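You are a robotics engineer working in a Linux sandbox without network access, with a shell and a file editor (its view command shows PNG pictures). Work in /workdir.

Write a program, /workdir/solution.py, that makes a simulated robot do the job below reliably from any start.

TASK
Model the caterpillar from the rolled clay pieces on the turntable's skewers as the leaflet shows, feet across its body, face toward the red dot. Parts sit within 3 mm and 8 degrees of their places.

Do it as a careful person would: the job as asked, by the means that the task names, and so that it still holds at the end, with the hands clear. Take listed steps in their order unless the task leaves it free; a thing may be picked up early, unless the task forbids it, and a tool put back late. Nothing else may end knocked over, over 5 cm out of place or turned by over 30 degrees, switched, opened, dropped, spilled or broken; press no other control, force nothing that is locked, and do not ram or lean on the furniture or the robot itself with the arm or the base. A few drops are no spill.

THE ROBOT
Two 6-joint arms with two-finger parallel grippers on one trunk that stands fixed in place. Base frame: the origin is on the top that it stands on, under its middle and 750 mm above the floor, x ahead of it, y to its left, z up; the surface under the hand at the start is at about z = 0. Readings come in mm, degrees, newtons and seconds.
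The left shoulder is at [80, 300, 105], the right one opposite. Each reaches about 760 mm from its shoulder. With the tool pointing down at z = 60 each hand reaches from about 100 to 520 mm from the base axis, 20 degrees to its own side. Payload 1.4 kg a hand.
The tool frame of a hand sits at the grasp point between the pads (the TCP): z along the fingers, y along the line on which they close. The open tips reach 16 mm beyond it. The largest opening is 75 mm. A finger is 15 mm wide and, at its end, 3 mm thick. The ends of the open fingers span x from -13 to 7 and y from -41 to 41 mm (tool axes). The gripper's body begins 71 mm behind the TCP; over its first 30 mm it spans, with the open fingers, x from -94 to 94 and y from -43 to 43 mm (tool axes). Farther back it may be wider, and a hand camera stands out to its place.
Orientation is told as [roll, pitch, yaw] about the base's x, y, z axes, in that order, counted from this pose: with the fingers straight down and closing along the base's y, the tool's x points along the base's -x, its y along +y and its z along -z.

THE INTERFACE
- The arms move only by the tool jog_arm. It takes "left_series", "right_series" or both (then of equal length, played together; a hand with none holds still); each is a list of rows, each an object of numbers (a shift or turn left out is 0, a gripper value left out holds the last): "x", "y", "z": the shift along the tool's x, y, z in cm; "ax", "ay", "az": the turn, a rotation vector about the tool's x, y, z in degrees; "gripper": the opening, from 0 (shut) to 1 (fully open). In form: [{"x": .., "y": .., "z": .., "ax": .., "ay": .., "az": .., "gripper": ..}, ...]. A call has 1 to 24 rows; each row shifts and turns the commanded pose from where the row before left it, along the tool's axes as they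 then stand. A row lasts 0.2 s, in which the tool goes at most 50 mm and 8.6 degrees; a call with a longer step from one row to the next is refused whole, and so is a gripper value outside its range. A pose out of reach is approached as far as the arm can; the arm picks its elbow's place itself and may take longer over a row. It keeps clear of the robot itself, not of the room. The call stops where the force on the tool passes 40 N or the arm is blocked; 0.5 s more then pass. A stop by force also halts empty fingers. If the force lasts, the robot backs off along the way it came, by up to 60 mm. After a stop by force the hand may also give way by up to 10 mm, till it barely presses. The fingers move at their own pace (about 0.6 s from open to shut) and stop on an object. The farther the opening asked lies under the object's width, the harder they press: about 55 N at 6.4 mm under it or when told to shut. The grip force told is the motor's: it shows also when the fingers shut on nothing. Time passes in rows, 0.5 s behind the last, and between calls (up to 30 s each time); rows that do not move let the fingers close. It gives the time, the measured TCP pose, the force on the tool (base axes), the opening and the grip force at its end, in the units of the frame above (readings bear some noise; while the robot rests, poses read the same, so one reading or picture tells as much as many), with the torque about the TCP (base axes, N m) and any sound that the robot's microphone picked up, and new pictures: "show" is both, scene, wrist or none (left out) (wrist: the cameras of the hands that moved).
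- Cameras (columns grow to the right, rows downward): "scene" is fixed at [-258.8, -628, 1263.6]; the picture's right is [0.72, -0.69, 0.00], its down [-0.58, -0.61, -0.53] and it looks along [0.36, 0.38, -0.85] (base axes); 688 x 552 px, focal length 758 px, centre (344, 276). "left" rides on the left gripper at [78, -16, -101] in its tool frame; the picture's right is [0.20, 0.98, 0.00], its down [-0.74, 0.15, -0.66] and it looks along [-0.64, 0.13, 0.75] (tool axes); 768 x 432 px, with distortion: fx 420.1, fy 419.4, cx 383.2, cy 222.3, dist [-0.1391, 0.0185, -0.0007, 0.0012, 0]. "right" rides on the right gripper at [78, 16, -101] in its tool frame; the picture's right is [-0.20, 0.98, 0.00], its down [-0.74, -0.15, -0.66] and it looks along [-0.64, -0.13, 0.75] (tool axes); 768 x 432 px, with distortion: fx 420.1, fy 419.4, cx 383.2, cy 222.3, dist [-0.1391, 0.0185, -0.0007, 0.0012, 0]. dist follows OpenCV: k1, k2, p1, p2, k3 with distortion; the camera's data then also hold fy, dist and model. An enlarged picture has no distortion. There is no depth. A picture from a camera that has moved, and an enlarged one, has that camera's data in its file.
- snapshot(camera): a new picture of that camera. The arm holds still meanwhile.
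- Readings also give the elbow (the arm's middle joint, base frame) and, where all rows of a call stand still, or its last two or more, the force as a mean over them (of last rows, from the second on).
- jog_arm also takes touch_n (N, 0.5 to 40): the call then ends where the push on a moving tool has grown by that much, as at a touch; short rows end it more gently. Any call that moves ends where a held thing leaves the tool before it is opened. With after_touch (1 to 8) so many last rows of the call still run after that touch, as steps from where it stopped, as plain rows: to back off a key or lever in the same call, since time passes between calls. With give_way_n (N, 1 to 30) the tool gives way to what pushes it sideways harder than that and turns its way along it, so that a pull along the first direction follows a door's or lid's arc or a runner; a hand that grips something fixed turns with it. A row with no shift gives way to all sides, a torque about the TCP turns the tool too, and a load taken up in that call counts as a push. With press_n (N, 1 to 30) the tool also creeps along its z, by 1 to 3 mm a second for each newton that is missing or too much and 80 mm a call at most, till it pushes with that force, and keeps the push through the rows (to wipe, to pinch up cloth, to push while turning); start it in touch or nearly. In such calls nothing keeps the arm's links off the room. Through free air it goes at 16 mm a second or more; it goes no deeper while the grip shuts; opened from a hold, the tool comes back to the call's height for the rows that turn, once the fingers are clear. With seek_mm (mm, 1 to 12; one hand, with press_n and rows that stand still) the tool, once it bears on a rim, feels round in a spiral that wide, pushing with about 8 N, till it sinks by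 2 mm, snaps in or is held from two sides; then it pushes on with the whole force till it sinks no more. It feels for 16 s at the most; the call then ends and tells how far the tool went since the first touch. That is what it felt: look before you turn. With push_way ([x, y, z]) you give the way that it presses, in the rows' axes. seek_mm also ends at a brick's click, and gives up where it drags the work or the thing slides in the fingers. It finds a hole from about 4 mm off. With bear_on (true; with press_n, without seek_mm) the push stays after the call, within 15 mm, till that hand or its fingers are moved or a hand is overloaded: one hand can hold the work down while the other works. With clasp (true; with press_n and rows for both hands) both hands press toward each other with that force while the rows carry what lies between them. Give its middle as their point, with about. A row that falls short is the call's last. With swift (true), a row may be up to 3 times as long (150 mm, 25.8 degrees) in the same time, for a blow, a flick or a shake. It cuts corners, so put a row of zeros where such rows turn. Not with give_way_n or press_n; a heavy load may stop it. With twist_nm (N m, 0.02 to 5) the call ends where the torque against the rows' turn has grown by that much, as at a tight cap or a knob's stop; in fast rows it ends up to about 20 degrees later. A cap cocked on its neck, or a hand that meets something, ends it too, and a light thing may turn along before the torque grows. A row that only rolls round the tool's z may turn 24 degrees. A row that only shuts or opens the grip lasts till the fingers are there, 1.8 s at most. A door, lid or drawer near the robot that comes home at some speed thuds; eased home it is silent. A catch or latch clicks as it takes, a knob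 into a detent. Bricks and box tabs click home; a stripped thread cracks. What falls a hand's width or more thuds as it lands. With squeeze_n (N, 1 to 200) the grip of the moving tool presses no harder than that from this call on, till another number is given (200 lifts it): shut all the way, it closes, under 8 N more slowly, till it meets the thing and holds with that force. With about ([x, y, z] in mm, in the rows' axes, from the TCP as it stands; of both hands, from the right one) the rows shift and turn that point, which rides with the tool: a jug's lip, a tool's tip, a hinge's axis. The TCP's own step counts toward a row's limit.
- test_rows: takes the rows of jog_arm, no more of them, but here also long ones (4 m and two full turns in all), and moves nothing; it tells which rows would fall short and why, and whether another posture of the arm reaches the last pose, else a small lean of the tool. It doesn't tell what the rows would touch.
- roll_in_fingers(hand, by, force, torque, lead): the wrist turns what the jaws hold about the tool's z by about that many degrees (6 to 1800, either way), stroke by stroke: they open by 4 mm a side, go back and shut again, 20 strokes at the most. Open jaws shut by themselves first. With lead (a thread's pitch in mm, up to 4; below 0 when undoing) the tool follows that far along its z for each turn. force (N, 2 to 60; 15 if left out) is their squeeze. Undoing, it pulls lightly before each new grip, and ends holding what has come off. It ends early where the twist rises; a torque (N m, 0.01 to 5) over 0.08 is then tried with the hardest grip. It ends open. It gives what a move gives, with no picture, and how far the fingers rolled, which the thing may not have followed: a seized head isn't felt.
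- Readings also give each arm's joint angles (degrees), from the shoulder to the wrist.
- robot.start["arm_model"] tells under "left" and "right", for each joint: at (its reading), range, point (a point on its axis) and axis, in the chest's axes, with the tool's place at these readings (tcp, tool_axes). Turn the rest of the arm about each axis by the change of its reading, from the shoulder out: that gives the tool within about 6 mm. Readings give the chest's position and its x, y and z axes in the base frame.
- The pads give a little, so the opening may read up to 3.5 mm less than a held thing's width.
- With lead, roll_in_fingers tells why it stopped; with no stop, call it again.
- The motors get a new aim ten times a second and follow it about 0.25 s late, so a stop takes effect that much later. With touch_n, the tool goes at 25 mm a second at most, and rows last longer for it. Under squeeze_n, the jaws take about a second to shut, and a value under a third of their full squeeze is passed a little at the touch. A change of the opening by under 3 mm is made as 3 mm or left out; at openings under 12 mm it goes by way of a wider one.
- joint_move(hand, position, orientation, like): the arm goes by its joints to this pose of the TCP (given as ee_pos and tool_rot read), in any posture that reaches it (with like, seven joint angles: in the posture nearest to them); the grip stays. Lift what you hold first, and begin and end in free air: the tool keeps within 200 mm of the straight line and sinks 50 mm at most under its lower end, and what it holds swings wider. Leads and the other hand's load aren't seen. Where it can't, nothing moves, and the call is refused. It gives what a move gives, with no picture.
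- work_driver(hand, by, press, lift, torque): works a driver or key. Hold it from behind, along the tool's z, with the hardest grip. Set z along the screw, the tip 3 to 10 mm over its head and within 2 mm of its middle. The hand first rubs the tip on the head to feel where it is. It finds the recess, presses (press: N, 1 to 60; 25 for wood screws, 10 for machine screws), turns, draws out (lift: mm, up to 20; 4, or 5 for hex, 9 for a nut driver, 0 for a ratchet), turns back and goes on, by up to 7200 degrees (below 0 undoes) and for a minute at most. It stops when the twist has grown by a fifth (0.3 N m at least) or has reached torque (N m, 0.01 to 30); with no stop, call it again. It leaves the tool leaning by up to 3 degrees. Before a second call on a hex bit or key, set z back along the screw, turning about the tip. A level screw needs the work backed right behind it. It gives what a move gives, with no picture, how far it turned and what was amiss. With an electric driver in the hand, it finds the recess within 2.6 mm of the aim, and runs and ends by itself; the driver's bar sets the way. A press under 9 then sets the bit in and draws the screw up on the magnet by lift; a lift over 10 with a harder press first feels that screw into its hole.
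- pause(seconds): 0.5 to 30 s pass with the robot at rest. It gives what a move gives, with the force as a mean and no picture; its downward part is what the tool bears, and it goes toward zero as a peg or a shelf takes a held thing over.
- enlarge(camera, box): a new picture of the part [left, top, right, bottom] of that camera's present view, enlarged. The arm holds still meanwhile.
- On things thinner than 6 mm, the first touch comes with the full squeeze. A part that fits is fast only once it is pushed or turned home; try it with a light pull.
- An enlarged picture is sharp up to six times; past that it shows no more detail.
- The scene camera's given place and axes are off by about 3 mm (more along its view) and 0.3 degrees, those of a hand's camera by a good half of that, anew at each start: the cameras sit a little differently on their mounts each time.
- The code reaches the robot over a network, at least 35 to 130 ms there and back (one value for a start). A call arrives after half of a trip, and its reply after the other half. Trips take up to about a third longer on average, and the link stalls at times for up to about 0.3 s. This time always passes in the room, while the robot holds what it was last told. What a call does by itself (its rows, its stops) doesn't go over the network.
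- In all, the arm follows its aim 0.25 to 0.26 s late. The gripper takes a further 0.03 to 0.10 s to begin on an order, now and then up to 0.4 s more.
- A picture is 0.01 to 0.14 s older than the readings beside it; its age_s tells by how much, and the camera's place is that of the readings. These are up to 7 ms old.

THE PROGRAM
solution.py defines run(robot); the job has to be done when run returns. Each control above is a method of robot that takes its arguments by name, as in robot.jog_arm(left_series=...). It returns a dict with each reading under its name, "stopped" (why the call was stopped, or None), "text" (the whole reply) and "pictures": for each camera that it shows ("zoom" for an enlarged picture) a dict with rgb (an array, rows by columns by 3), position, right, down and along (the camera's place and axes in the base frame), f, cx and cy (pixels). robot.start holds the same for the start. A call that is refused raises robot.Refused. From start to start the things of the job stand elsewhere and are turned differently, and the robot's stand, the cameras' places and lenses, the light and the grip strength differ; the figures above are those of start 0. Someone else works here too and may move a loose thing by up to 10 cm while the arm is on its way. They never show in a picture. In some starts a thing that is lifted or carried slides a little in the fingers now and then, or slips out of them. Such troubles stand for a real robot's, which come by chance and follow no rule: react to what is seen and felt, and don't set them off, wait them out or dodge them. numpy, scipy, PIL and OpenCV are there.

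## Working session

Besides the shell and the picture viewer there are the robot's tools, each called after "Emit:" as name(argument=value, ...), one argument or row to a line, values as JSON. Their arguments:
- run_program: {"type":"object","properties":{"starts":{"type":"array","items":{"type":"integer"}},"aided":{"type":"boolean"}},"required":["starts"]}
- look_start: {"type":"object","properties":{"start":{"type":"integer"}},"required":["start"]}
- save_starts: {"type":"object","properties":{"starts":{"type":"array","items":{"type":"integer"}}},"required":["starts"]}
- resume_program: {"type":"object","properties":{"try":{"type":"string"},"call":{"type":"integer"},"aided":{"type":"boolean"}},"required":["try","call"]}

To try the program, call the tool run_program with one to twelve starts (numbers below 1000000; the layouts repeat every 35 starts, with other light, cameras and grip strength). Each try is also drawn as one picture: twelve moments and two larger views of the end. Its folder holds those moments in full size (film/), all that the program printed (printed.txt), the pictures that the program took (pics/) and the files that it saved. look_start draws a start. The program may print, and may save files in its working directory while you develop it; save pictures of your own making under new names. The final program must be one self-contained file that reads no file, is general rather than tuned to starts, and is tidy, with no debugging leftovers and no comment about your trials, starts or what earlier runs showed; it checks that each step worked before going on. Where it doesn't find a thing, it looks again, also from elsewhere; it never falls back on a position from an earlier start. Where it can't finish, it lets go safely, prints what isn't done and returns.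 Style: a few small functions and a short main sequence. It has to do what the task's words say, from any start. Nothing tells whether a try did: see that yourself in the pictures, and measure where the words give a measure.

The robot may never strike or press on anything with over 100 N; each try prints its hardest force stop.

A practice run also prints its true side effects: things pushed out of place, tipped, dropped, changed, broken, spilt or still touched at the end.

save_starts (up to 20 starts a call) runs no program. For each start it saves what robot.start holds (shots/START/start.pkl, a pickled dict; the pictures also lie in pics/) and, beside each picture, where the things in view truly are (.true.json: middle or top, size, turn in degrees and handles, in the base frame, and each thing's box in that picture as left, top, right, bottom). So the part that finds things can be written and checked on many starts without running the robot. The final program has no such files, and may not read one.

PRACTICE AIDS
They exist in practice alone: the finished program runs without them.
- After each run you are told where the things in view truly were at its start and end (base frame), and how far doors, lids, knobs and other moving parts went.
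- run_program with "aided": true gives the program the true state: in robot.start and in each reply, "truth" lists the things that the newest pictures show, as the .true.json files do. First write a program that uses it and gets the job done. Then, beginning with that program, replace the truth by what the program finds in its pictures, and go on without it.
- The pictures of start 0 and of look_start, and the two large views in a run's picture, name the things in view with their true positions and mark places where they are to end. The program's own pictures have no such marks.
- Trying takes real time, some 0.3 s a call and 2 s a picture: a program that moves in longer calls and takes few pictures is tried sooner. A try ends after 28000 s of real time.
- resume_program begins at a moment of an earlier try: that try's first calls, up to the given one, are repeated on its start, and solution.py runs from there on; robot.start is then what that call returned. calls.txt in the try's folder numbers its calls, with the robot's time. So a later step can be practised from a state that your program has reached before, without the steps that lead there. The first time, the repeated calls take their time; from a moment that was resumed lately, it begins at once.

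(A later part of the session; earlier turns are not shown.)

```bash
cd /workdir; ls -la src dev; wc -l src/*; cat src/a_geo.py src/b_vision.py
```

```text
dev:
total 44
drwxr-xr-x 2 agent agent 4096 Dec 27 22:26 .
drwxr-xr-x 9 agent agent 4096 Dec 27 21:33 ..
-rw-r--r-- 1 agent agent  514 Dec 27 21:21 data.py
-rw-r--r-- 1 agent agent 4985 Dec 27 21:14 kin.py
-rw-r--r-- 1 agent agent 2881 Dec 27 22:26 lib.py
-rw-r--r-- 1 agent agent  803 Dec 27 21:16 montage.py
-rw-r--r-- 1 agent agent 1276 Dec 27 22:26 r1.py
-rw-r--r-- 1 agent agent 2767 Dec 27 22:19 shapefit.py
-rw-r--r-- 1 agent agent 5180 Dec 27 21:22 vis.py

src:
total 84
drwxr-xr-x 2 agent agent 4096 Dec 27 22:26 .
drwxr-xr-x 9 agent agent 4096 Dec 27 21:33 ..
-rw-r--r-- 1 agent agent 4055 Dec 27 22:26 a_geo.py
-rw-r--r-- 1 agent agent 8535 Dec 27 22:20 b_vision.py
-rw-r--r-- 1 agent agent 7319 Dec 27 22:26 c_models.py
-rw-r--r-- 1 agent agent 5706 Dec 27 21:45 d_arm.py
-rw-r--r-- 1 agent agent 7614 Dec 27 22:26 e_room.py
-rw-r--r-- 1 agent agent 4222 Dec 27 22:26 f_find.py
-rw-r--r-- 1 agent agent 7723 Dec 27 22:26 g_survey.py
-rw-r--r-- 1 agent agent 2503 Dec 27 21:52 x_collect.py
-rw-r--r-- 1 agent agent 8388 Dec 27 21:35 x_test1.py
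-rw-r--r-- 1 agent agent 1899 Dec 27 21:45 y_dev.py
  118 src/a_geo.py
  159 src/b_vision.py
  144 src/c_models.py
  120 src/d_arm.py
  135 src/e_room.py
   79 src/f_find.py
  146 src/g_survey.py
   42 src/x_collect.py
  142 src/x_test1.py
   29 src/y_dev.py
 1114 total
import cv2
import numpy as np
from scipy.spatial import ConvexHull
from scipy.spatial.transform import Rotation

# ---------------------------------------------------------------- geometry
# Lengths are mm and angles degrees; a pose is a 4 x 4 matrix, or a stack of them.

X, Y, Z = np.eye(3)
DICE = np.random.default_rng(0)


def norm(v):
    return np.linalg.norm(v, axis=-1)


def unit(v):
    return v / (norm(v)[..., None] + 1e-12)


def pose(place=(0, 0, 0), axes=np.eye(3)):
    T = np.zeros(np.broadcast_shapes(np.shape(place)[:-1], np.shape(axes)[:-2]) + (4, 4))
    T[..., :3, :3], T[..., :3, 3], T[..., 3, 3] = axes, place, 1
    return T


def twist(v):
    """The pose for a shift and a rotation vector, six numbers."""
    v = np.asarray(v, float)
    axes = Rotation.from_rotvec(np.radians(v[..., 3:]).reshape(-1, 3)).as_matrix()
    return pose(v[..., :3], axes.reshape(v.shape[:-1] + (3, 3)))


def untwist(T):
    turns = Rotation.from_matrix(T[..., :3, :3].reshape(-1, 3, 3)).as_rotvec(degrees=True)
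    return np.concatenate([T[..., :3, 3], turns.reshape(T.shape[:-2] + (3,))], -1)


def turn(axis, by):
    return twist(np.multiply.outer(by, np.r_[0, 0, 0, axis]))


def inv(T):
    axes = T[..., :3, :3].swapaxes(-1, -2)
    return pose(-(axes @ T[..., :3, 3:])[..., 0], axes)


def apply(T, points):
    points = np.asarray(points, float)
    moved = np.atleast_2d(points) @ T[..., :3, :3].swapaxes(-1, -2) + T[..., None, :3, 3]
    return moved[..., 0, :] if points.ndim == 1 else moved


def grid(*ranges):
    return np.stack(np.meshgrid(*ranges, indexing='ij'), -1).reshape(-1, len(ranges))


def angle(a, b):
    return np.degrees(np.arccos(np.clip((unit(a) * unit(b)).sum(-1), -1, 1)))


def gap(A, B):
    """Distance and angle between two poses."""
    v = untwist(inv(A) @ B)
    return norm(v[..., :3]), norm(v[..., 3:])


# ---------------------------------------------------------------- kinematics

DOWN = turn(Y, 180)
TOOL = DOWN @ pose([44, 0, 166.4])
BASES = {'left': pose([60, 300, 105]), 'right': pose([60, -300, 105])}
LINKS = [((0, 0, 0), Z, 0), ((20, 0, 0), Y, 0), ((0, 0, 264), Y, 90),
         ((245, 0, 60), Y, 90), ((0, 0, -74), X, 0), ((0, 0, 0), Z, 0)]
LOWEST = np.array([-148, -88, 2, -88, -88, -118])
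HIGHEST = np.array([148, 118, 175, 88, 88, 118])


def link_poses(base, q):
    poses = []
    for i, (offset, axis, zero) in enumerate(LINKS):
        base = base @ pose(offset) @ turn(axis, q[..., i] - zero)
        poses.append(base)
    return poses


def forward(base, q):
    return link_poses(base, q)[-1] @ TOOL


def backward(base, T):
    """The joint angles for tool poses; out of reach, the elbow lies beyond its limit."""
    wrist = inv(base) @ T @ inv(TOOL)
    x, y, z = np.moveaxis(wrist[..., :3, 3], -1, 0)
    yaw = np.degrees(np.arctan2(y, x))
    wrist = turn(Z, -yaw) @ wrist
    side = -np.degrees(np.arcsin(np.clip(wrist[..., 1, 2], -1, 1)))
    pitch = np.arctan2(wrist[..., 0, 2], wrist[..., 2, 2])
    out, up = np.hypot(x, y) - 20 + 74 * np.sin(pitch), z + 74 * np.cos(pitch)
    bend = np.arccos(np.clip((out ** 2 + up ** 2 - 264 ** 2 - 252.24 ** 2) / (2 * 264 * 252.24), -1, 1))
    shoulder = np.degrees(np.arctan2(out, up) - np.arctan2(252.24 * np.sin(bend), 264 + 252.24 * np.cos(bend)))
    elbow = np.where(bend > 0.2, np.degrees(bend) + 13.76, -90)
    wrist = turn(X, -side) @ turn(Y, -np.degrees(pitch)) @ wrist
    roll = np.degrees(np.arctan2(wrist[..., 1, 0], wrist[..., 0, 0]))
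    return np.stack([yaw, shoulder, elbow, np.degrees(pitch) + 180 - shoulder - elbow, side, roll], -1)


def joint_room(q):
    return np.minimum(q - LOWEST, HIGHEST - q).min(-1)


def gravity_torques(q):
    links = link_poses(pose(), q)
    masses = [(1, 1.3, (0, 0, 132)), (2, 1.0, (122, 0, 30)), (4, 0.45, (0, 0, 0)), (5, 1.0, (0, 0, -50))]
    return np.stack([
        sum((np.cross(apply(links[k], at) - links[j][..., :3, 3], -9.81e-3 * kg * Z)
             * (links[j][..., :3, :3] @ LINKS[j][1])).sum(-1) for k, kg, at in masses if k >= j)
        for j in range(6)], -1)


# ---------------------------------------------------------------- fitting models to pictures

def lathe(profile, at=(0, 0, 0), count=48):
    """The points of (radius, height) rings round the z axis."""
    a = np.arange(count) * 2 * np.pi / count
    return np.vstack([np.c_[r * np.cos(a), r * np.sin(a), np.full(count, z)] for r, z in profile]) + at


def oval(radius, half_height, floor=-np.inf):
    return [(radius * np.cos(a), max(floor, half_height * np.sin(a)))
            for a in np.linspace(-np.pi / 2, np.pi / 2, 33)]


BEARINGS = np.vstack([lathe([(np.cos(a), np.sin(a)) for a in np.radians([-60, -30, 0, 30, 60])], count=16), Z, -Z])


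class Shape:
    """A convex solid, or a flat mark that shows only from the side it is facing."""

    def __init__(self, points, spacing=1.4, facing=None):
        self.points, self.spacing, self.facing = np.asarray(points, float), spacing, facing
        self.faces = BEARINGS
        if facing is None and len(points) <= 64:
            self.faces = unit(np.unique(ConvexHull(points).equations[:, :3].round(4), axis=0))
        self.extent = (self.points @ self.faces.T).max(0)

    def hides(self, eye, points, margin=0):
        along = (points - eye) @ self.faces.T + 1e-9
        t = (self.extent + margin - self.faces @ eye) / along
        return np.where(along < 0, t, 0).max(1) < np.where(along > 0, t, 1).min(1).clip(max=1)

    def distance(self, points):
        """A lower bound of the distance from the solid."""
        away = norm(points - points.clip(self.points.min(0), self.points.max(0)))
        near = away < 70
        beyond = (points[near] @ self.faces.T - self.extent).max(-1)
        away[near] = np.where(beyond > 0, np.maximum(away[near], beyond), beyond)
        return away


def sample(image, pixels, how=cv2.INTER_LINEAR):
    count = pixels.size // 2
    rows = np.resize(np.float32(pixels), (count // 512 + 1, 512, 2))
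    values = cv2.remap(image, rows, None, how, borderMode=cv2.BORDER_REPLICATE)
    return values.reshape(-1, *image.shape[2:])[:count].reshape(pixels.shape[:-1] + image.shape[2:])


class Picture:
    def __init__(self, shot, place, blockers=()):
        self.rgb, self.pose, self.blockers = shot['rgb'], place, list(blockers)
        self.f, self.centre = shot['f'], np.array([shot['cx'], shot['cy']])
        blurred = cv2.GaussianBlur(np.float32(self.rgb) / 255, (0, 0), 0.8 if self.f < 600 else 1.2)
        self.lab = cv2.cvtColor(blurred, cv2.COLOR_RGB2Lab)
        self.grain = 0.15 + np.median(norm(self.lab[2::4, ::4] - self.lab[:-2:4, ::4]))

    def pixels(self, points):
        seen = apply(inv(self.pose), points)
        return seen[..., :2] / np.maximum(seen[..., 2:], 1) * self.f + self.centre

    def rays(self, pixels):
        flat = (pixels - self.centre) / self.f
        return unit(np.concatenate([flat, np.ones_like(flat[..., :1])], -1)) @ self.pose[:3, :3].T

    def shows(self, points):
        pixels = self.pixels(points)
        shown = ((pixels > 3) & (pixels < np.array(self.rgb.shape[1::-1]) - 4)).all(-1)
        for shapes, T in self.blockers:
            for shape in shapes:
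                shown &= ~shape.hides(apply(inv(T), self.pose[:3, 3]), apply(inv(T), points), 1)
        return shown

    def scale(self, point):
        return self.f / norm(point - self.pose[:3, 3])

    def contrast(self, pixels, normals, reach):
        """The change of colour along short lines through the pixels."""
        steps = np.arange(-reach - 1, reach + 1.1, 0.5)
        colours = sample(self.lab, pixels[:, None] + normals[:, None] * steps[:, None], cv2.INTER_CUBIC)
        return steps[2:-2], norm(colours[:, 4:] - colours[:, :-4])


def outline(picture, shapes, T):
    """Visible points on the model's contours, their outward normals in the picture and their shapes' numbers."""
    eye, rows = apply(inv(T), picture.pose[:3, 3]), [np.zeros((0, 6))]
    for i, shape in enumerate(shapes):
        if shape.facing is not None and unit(eye - shape.points.mean(0)) @ shape.facing < 0.3:
            continue
        pixels = picture.pixels(apply(T, shape.points))
        hull = cv2.convexHull(np.float32(pixels), returnPoints=False)[:, 0]
        hull = np.r_[hull, hull[0]]
        sides = np.diff(pixels[hull], axis=0)
        way = np.r_[0, np.cumsum(norm(sides) + 1e-9)]
        at = np.arange(0.01, way[-1], shape.spacing * min(picture.scale(apply(T, shape.points[0])), 50))
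        points = np.transpose([np.interp(at, way, c) for c in shape.points[hull].T])
        normals = unit(sides)[np.searchsorted(way, at) - 1][:, ::-1] * [1, -1]
        shown = picture.shows(apply(T, points))
        for other in shapes:
            if other is not shape and other.facing is None:
                shown &= ~other.hides(eye, points, 0 if shape.facing is None else -3.5)
        rows.append(np.c_[points, normals, np.full(len(at), i)][shown])
    rows = np.vstack(rows)
    return rows[:, :3], rows[:, 3:5], rows[:, 5].astype(int)


def nearest_edges(picture, pixels, normals, reach):
    steps, change = picture.contrast(pixels, normals, reach)
    before, middle, after = change[:, :-2], change[:, 1:-1], change[:, 2:]
    peaks = middle * ((middle >= before) & (middle > after))
    best = np.arange(len(pixels)), np.argmax(peaks / (peaks + 12) * np.exp(-(steps[1:-1] / reach) ** 2), 1)
    fine = 0.25 * (before - after)[best] / np.minimum((before + after - 2 * middle)[best], -1e-6)
    sharpness = (peaks[best] - np.percentile(change, 30, 1)).clip(min=0) / picture.grain
    return pixels + normals * (steps[1:-1][best[1]] + fine.clip(-0.5, 0.5))[:, None], sharpness


def slide(picture, shapes, T, reach):
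    """Shift the model across the view, by up to so many pixels, to where it best meets edges."""
    points, normals, _ = outline(picture, shapes, T)
    if len(points) < 10:
        return T
    steps, change = picture.contrast(picture.pixels(apply(T, points)), normals, reach * 1.5)
    shifts = grid(*[np.arange(-reach, reach + 1)] * 2)
    index = np.rint((shifts @ normals.T - steps[0]) * 2).astype(int).clip(0, len(steps) - 1)
    best = shifts[np.argmax((change / (change + 10))[np.arange(len(points)), index].sum(1))]
    depth = apply(inv(picture.pose) @ T, points.mean(0))[2]
    return pose(picture.pose[:3, :2] @ best * depth / picture.f) @ T


class Fit:
    """The pose at which a model's contours lie on the edges of some pictures, near a first guess."""

    def __init__(self, pictures, shapes, guess, spread, reaches=(12, 8, 5, 3, 3), start=None):
        self.pose, prior = guess if start is None else start, np.diag(1 / np.repeat(spread, 6 // len(spread)) ** 2.0)
        self.certainty, self.hits, self.numbers = prior, np.zeros(0, bool), np.zeros(0, int)
        for reach in reaches:
            contours = [(picture, *outline(picture, shapes, self.pose)) for picture in pictures]
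            matches = [(picture, points, normals, numbers,
                        *nearest_edges(picture, picture.pixels(apply(self.pose, points)), normals, reach))
                       for picture, points, normals, numbers in contours if len(points)]
            for scale in reach / np.arange(3, 7) if matches else ():
                slopes, misses, strength, self.numbers = map(np.concatenate, zip(*[self.misses(*m) for m in matches]))
                weights = strength / (strength + 4) / (1 + (misses / scale) ** 2) ** 2 / (2 * scale) ** 2
                self.certainty = slopes.T @ (slopes * weights[:, None]) + prior
                pull = slopes.T @ (weights * misses) - prior @ untwist(inv(guess) @ self.pose)
                self.pose = self.pose @ twist(np.linalg.solve(self.certainty, pull))
                self.hits = (abs(misses) < reach / 3) & (strength > 1.5)
        self.marks = sum(self.hits[self.numbers == i].sum() > max(9, 0.65 * np.sum(self.numbers == i))
                         for i, shape in enumerate(shapes) if shape.facing is not None)
        self.score = self.hits.sum() - 0.45 * len(self.hits)
        self.quality = self.hits.sum() / max(len(self.hits), 25)

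    def misses(self, picture, points, normals, numbers, edges, strength):
        relative = inv(picture.pose) @ self.pose
        seen = apply(relative, points)
        flat = seen[:, :2] / seen[:, 2:]
        slopes = np.c_[normals, -(normals * flat).sum(1)] * picture.f / seen[:, 2:] @ relative[:3, :3]
        return (np.c_[slopes, np.radians(np.cross(points, slopes))],
                ((edges - flat * picture.f - picture.centre) * normals).sum(1), strength, numbers)
```

```bash
cd /workdir; cat src/c_models.py src/d_arm.py
```

```text
# ---------------------------------------------------------------- the things
# Shapes serve for seeing them; beads, rows of (x, y, z, radius), for keeping clear of them.

def chain(start, end, radius, count):
    return np.c_[np.linspace(start, end, count), np.full(count, radius)]


def carry(T, beads):
    moved = apply(T, beads[:, :3])
    return np.concatenate([moved, np.broadcast_to(beads[:, 3:], moved.shape[:-1] + (1,))], -1)


def ring(radius, at, facing, spacing=1):
    return Shape(lathe([(radius, 0)], at), spacing, facing)


FINGER = np.array([(16, -5, 3), (-12, -29, 7), (-33, -46, 14), (-62, -94, 22)])  # z, back edge's x, thickness
HAND_BEADS = np.vstack([chain((-44, 0, -100), (-44, 0, -200), 34, 4), chain((-10, 0, -122), (60, 0, -114), 16, 4),
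                        chain((88, -17, -110), (88, 17, -110), 20, 2), chain((-85, -25, -100), (-85, 25, -100), 16, 3)])


def hand_shapes(width):
    sections = [grid([back, 7], [width / 2, width / 2 + thick], [z]) for z, back, thick in FINGER]
    fingers = [Shape(np.vstack(pair) * [1, side, 1]) for pair in zip(sections, sections[1:]) for side in (1, -1)]
    return fingers + [Shape(grid([-94, 9], np.array([-1, 1]) * max(56, width / 2 + 25), [-62, -95]))]


def hand_corners(width):
    z = np.array([16, 11, 5, -3, -12, -33, -62, -95])
    backs, thicks = (np.interp(-z, -FINGER[:, 0], FINGER[:, i]) for i in (1, 2))
    return np.vstack([grid([back, (back + 7) / 2, 7], np.outer([1, -1], [width / 2, width / 2 + thick]).ravel(), [h], [0])
                      for h, back, thick in zip(z, backs, thicks)])


BOARD_TOP, TURNTABLE_TOP = 10, 46
SKEWERS = np.array([(-57.7, -3.7, 92), (-7.7, 6.3, 66.9), (37.1, 2.2, 60.6), (75, -7.9, 54.6)])
TURNTABLE = [Shape(lathe([(111.2, -0.4)], count=360), 4, Z), ring(7.9, (0, -91.9, 0.2), Z, 2.2),
             *[Shape(lathe([(2.35, 0), (2.35, h - 3), (1, h)], (x, y, 0), 24), 1.6) for x, y, h in SKEWERS]]
TURNTABLE_SOLID = Shape(lathe([(115, 0), (115, -36)], count=16))
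SKEWER_BEADS = np.vstack([chain((x, y, 2), (x, y, h - 2), 2.6, int(h / 5)) for x, y, h in SKEWERS])
HOLDERS = [(29, -275, 0), (29, -335, 0)]
HOLDER_BEADS = np.vstack([np.c_[lathe([(6.5, 19.5)], at, 8), np.full(8, 5.5)] for at in HOLDERS])
BOARD = [Shape(grid([-160, 160], [-400, 400], [BOARD_TOP]), 10, Z),
         *[ring(radius, np.add(at, 24 * Z), Z, 2) for at in HOLDERS for radius in (3, 11)]]
BOARD_SOLID = Shape(grid([-160, 160], [-400, 400], [0, BOARD_TOP]))
LEAFLET = [Shape([(0, -210, 0), (0, 210, 0), (145, 210, 265), (145, -210, 265)], 8, unit(np.array([-265, 0, 145])))]
LEAFLET_SOLID = Shape(np.vstack([grid([0, 193], [-210, 210], [0]), grid([138, 150], [-210, 210], [265])]))
WALL_SOLID = Shape(grid([205, 400], [-1500, 1500], [0, 1500]))
MAST_SOLIDS = [Shape(lathe([(49, 0), (49, 40), (44, 75)], count=16)),
               Shape(np.vstack([lathe([(26, 60)], count=12), lathe([(26, 600)], (-180, 0, 0), 12)]))]


class Kind:
    """A sort of part. Its origin is where the fingers pinch it, and its z axis runs up the hole."""

    def __init__(self, name, tint, foot, shapes, beads, tip_room, period=15):
        self.name, self.tint, self.foot, self.shapes, self.period = name, np.array(tint), foot, shapes, period
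        self.beads = np.array(beads, float)
        self.radius = (norm(self.beads[:, :3]) + self.beads[:, 3]).max()
        self.girth, self.tip_room = min(self.radius, 2.5 * self.beads[0, 3]), tip_room
        marks = [(shape.points.mean(0), shape) for shape in shapes if shape.facing is not None]
        self.circles = np.array([[*bead, 0, 0, 0] for bead in self.beads]
                                + [[*at, norm(shape.points - at).max(), *shape.facing] for at, shape in marks])

    def difference(self, A, B):
        """The angle between two attitudes, but for spins that make no odds."""
        spin = angle(A[..., :3, 1], B[..., :3, 1]) + self.period / 2
        return np.maximum(angle(A[..., :3, 2], B[..., :3, 2]), abs(spin % self.period - self.period / 2))


def funnel(height):
    way = np.sign(height)
    return [ring(5.05, (0, 0, height), way * Z), ring(3, (0, 0, height - 2 * way), way * Z)]


def top_hole(radius, x=0):
    rim = lathe([(3, 0)], (x, 0, 0))
    rim[:, 2] = np.sqrt(radius ** 2 - norm(rim) ** 2)
    return Shape(rim, 0.8, unit(rim.mean(0)))


def eyeball(azimuth):
    T = turn(Z, azimuth) @ turn(X, 70.5)
    return Shape(apply(T, lathe(oval(4.45, 2.6, 0), (0, 0, 25.1), 24)), 1, unit(T[:3, 2] + Z / 7))


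def ball(name, tint, radius, foot, marks, tip_room=8, period=15):
    shapes = [Shape(lathe(oval(radius, radius, -foot)), radius / 10), *funnel(-foot), *marks]
    return Kind(name, tint, foot, shapes, [(0, 0, 0, radius)], tip_room, period)


GREY = ball('grey ball', (0.09, 0.13), 25, 23.1, [top_hole(25)])
RED = ball('red ball', (0.55, 0.29), 23, 21.1, [top_hole(23)])
CREAM = ball('cream ball', (0.03, 0.13), 20, 17.2, [top_hole(20)])
BROWN = ball('brown ball', (0.33, 0.24), 17, 14.4, [top_hole(17)])
BOBBLE = ball('bobble', (0.23, 0.88), 10.5, 7.8, [], 4.5)
HEAD = ball('head', (-0.11, 0.53), 26, 24, [top_hole(26, 12.5), top_hole(26, -12.5), eyeball(25), eyeball(-25)], 8, 360)
COLLAR = Kind('collar', (-0.5, -0.18), 5.5,
              [Shape(lathe([(14.5 + r, z) for r, z in oval(5.5, 5.5)]), 2), *funnel(5.5), *funnel(-5.5)],
              np.c_[lathe([(14.5, 0)], count=12), np.full(12, 5.5)], 3)
FEET = Kind('feet', (0.02, -0.03), 6.5,
            [Shape(lathe([(9.4, 6.5), (9.8, 6.1), (9.8, -6.1), (9.4, -6.5)])), ring(9.6, (0, 0, 6.5), Z, 3),
             ring(3, (0, 0, 6.5), Z), ring(9.6, (0, 0, -6.5), -Z, 3), *funnel(-6.5),
             *[Shape(lathe(oval(9.45, 7.45, -5.45), (0, y, -1.05))) for y in (17.45, -17.45)],
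             *[ring(6.45, (0, y, -6.5), -Z, 2) for y in (17.45, -17.45)]],
            [(0, 17.5, -1, 9), (0, 0, 0, 9.8), (0, -17.5, -1, 9)], 4.5, 180)
FEELER = Kind('feeler', (0.76, 0.19), 37.9,
              [Shape(lathe(oval(8.4, 8.4))), Shape(lathe([(2.45, -7), (2.45, -34.9), (1, -37.9)]), 0.8)],
              np.vstack([[(0, 0, 0, 8.4)], chain((0, 0, -13), (0, 0, -35.3), 2.45, 6)]), 4.5)
KINDS = [FEET, GREY, RED, CREAM, BROWN, BOBBLE, COLLAR, HEAD, FEELER]


class Part:
    """A part and its pose: in the room if loose, in the tool if held, on the turntable if built in."""

    def __init__(self, kind, place, score=1):
        self.kind, self.pose, self.score = kind, place, score

    def examined(self):
        return self.score == 1

    def beads(self):
        return carry(self.pose, self.kind.beads if self.examined() else np.array([[0, 0, 0, self.kind.girth]]))


class Seat:
    """Where a part belongs on the turntable, and by how much it is then threaded on."""

    def __init__(self, kind, place, depth):
        self.kind, self.pose, self.depth = kind, pose(place), depth


def skewered(kind, skewer, bottom):
    x, y, tip = SKEWERS[skewer]
    return Seat(kind, (x, y, bottom + kind.foot), tip - bottom)


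SEATS = [*[skewered(FEET, i, 0) for i in range(4)],
         *[skewered(kind, i, 13) for i, kind in enumerate([GREY, RED, CREAM, BROWN])],
         skewered(BOBBLE, 1, 56.7), skewered(BOBBLE, 2, 49.8), skewered(BOBBLE, 3, 43.9),
         skewered(COLLAR, 0, 60.8), skewered(HEAD, 0, 71.8),
         *[Seat(FEELER, (SKEWERS[0, 0] + x, SKEWERS[0, 1], 144), 12) for x in (-12.5, 12.5)]]


# ---------------------------------------------------------------- the arms

class Trouble(Exception):
    """A step did not work out; looking again and another attempt may help."""


# How far the readings may be off: the arm's base, its joints' zeros, their sag per N m, the camera's mount.
DOUBTS = np.r_[30, 30, 1.5, 0.5, 0.7, 5, 0.6, 0.6, 2, 2, 2, 0.02, 0.1, 0.3, 0.6, 5, 1.7, 1.7, 1.7, 0.17, 0.17, 0.17]
PLAY = np.array([0.6, 0.6, 0.4, 0.1, 0.1, 0.15])
CLEAR_RAY = unit(np.array([0, -0.27, 1]))  # the part of a hand camera's view that lies clear of the fingers


def camera_pose(shot):
    return pose(shot['position'], np.transpose([shot['right'], shot['down'], shot['along']]))


class Arm:
    """One arm, moved in true poses: it learns from the turntable's looks how its readings are off."""

    def __init__(self, robot, side):
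        self.robot, self.side, self.reply = robot, side, robot.start
        self.lens = robot.start['pictures'][side]
        self.given_mount = inv(self.reading()) @ camera_pose(self.lens)
        self.errors, self.doubt = np.zeros(len(DOUBTS)), np.diag(DOUBTS ** 2)
        self.load = None

    def reading(self):
        axes = Rotation.from_euler('xyz', self.reply[self.side + '_tool_rot'], degrees=True).as_matrix()
        return pose(self.reply[self.side + '_ee_pos'], axes) @ DOWN

    def width(self):
        return self.reply[self.side + '_gripper_width']

    def base(self):
        return BASES[self.side] @ twist(self.errors[..., :6])

    def mount(self):
        return self.given_mount @ twist(self.errors[..., 16:])

    def joint_errors(self, q):
        return np.insert(self.errors[..., 6:11] + self.errors[..., 11:16] * gravity_torques(q)[1:], 0, 0, -1)

    def joints(self):
        q = backward(BASES[self.side], self.reading())
        return q + self.joint_errors(q)

    def tool(self):
        return forward(self.base(), self.joints())

    def eye(self):
        return self.tool() @ self.mount()

    def room(self, q):
        return joint_room(q - np.r_[0, self.errors[6:11]])

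    def learn(self, fit, truth):
        """A Kalman step from a thing that was seen at fit.pose and stands at truth."""
        seen, start, count = inv(self.eye()) @ fit.pose, self.errors, len(DOUBTS)
        noise = np.linalg.inv(fit.certainty) + np.diag(PLAY ** 2)
        for _ in range(3):
            errors = self.errors
            self.errors = errors + np.vstack([np.zeros(count), np.eye(count) * 1e-3])
            misses = untwist(inv(truth) @ self.eye() @ seen)
            slopes = (misses[1:] - misses[0]).T / 1e-3
            miss = misses[0] + slopes @ (start - errors)
            spread = slopes @ self.doubt @ slopes.T + noise
            gain = self.doubt @ slopes.T @ np.linalg.inv(spread)
            self.errors = start - gain @ miss
        self.doubt = self.doubt - gain @ slopes @ self.doubt
        return np.sqrt(miss @ np.linalg.solve(spread, miss))

    def jog(self, rows, **options):
        self.reply = self.robot.jog_arm(**{self.side + '_series': rows}, **options)
        if self.reply['stopped']:
            raise Trouble(f"the {self.side} arm stopped: {self.reply['stopped']}")

    def follow(self, path, step=35, **options):
        """Go through true joint angles that begin at the present ones."""
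        poses = forward(BASES[self.side], np.array([q - self.joint_errors(q - self.joint_errors(q)) for q in path]))
        poses[0] = self.reading()
        steps = untwist(inv(poses[:-1]) @ poses[1:])
        time = np.r_[0, np.cumsum(np.maximum(norm(steps[:, :3]) / step, norm(steps[:, 3:]) / 7) + 1e-9)]
        index, share = np.divmod(np.interp(np.linspace(0, time[-1], int(time[-1]) + 2), time, range(len(poses))), 1)
        index = index.astype(int)
        poses = poses[index] @ twist(np.vstack([steps, np.zeros(6)])[index] * share[:, None])
        rows = [dict(zip(('x', 'y', 'z', 'ax', 'ay', 'az'), (row / [10, 10, 10, 1, 1, 1]).tolist()))
                for row in untwist(inv(poses[:-1]) @ poses[1:])]
        for first in range(0, len(rows), 24):
            self.jog(rows[first:first + 24], **options)

    def straight(self, goal, within=np.inf, step=15, **options):
        """Go in a straight line, then take up what the soft joints leave of the way."""
        for attempt in range(6):
            start = self.tool()
            way = untwist(inv(start) @ goal)
            if attempt and norm(way[:3]) < within:
                return
            path = backward(self.base(), start @ twist(np.linspace(0, way, 2 + int(norm(way[:3]) / 10))))
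            if self.room(path[-1]) < -2:
                raise Trouble(f'the {self.side} arm cannot reach there')
            self.follow(path, step, **options)

    def grip(self, width):
        self.jog([{'gripper': float(np.clip(width / 75, 0, 1))}], squeeze_n=5)

    def look(self, point=None, radius=40):
        """A picture of the whole view, or one enlarged to show so many mm round a point."""
        size = np.array(self.lens['rgb'].shape[1::-1])
        middle = half = size / 2
        if point is not None:
            seen = apply(inv(self.eye()), point)
            flat = seen[:2] / seen[2]
            middle = flat * np.polyval([*self.lens['dist'][1::-1], 1], flat @ flat) * self.lens['f']
            half = half * np.clip(radius * self.lens['f'] / seen[2] / half[1], 1 / 6, 1)
            middle = np.clip(middle + [self.lens['cx'], self.lens['cy']], half, size - half)
        box = np.r_[middle - half, middle + half].round().astype(int).tolist()
        shot = self.robot.enlarge(camera=self.side, box=box)['pictures']['zoom']
        return Picture(shot, self.eye(), [(hand_shapes(self.width()), self.tool())])
```

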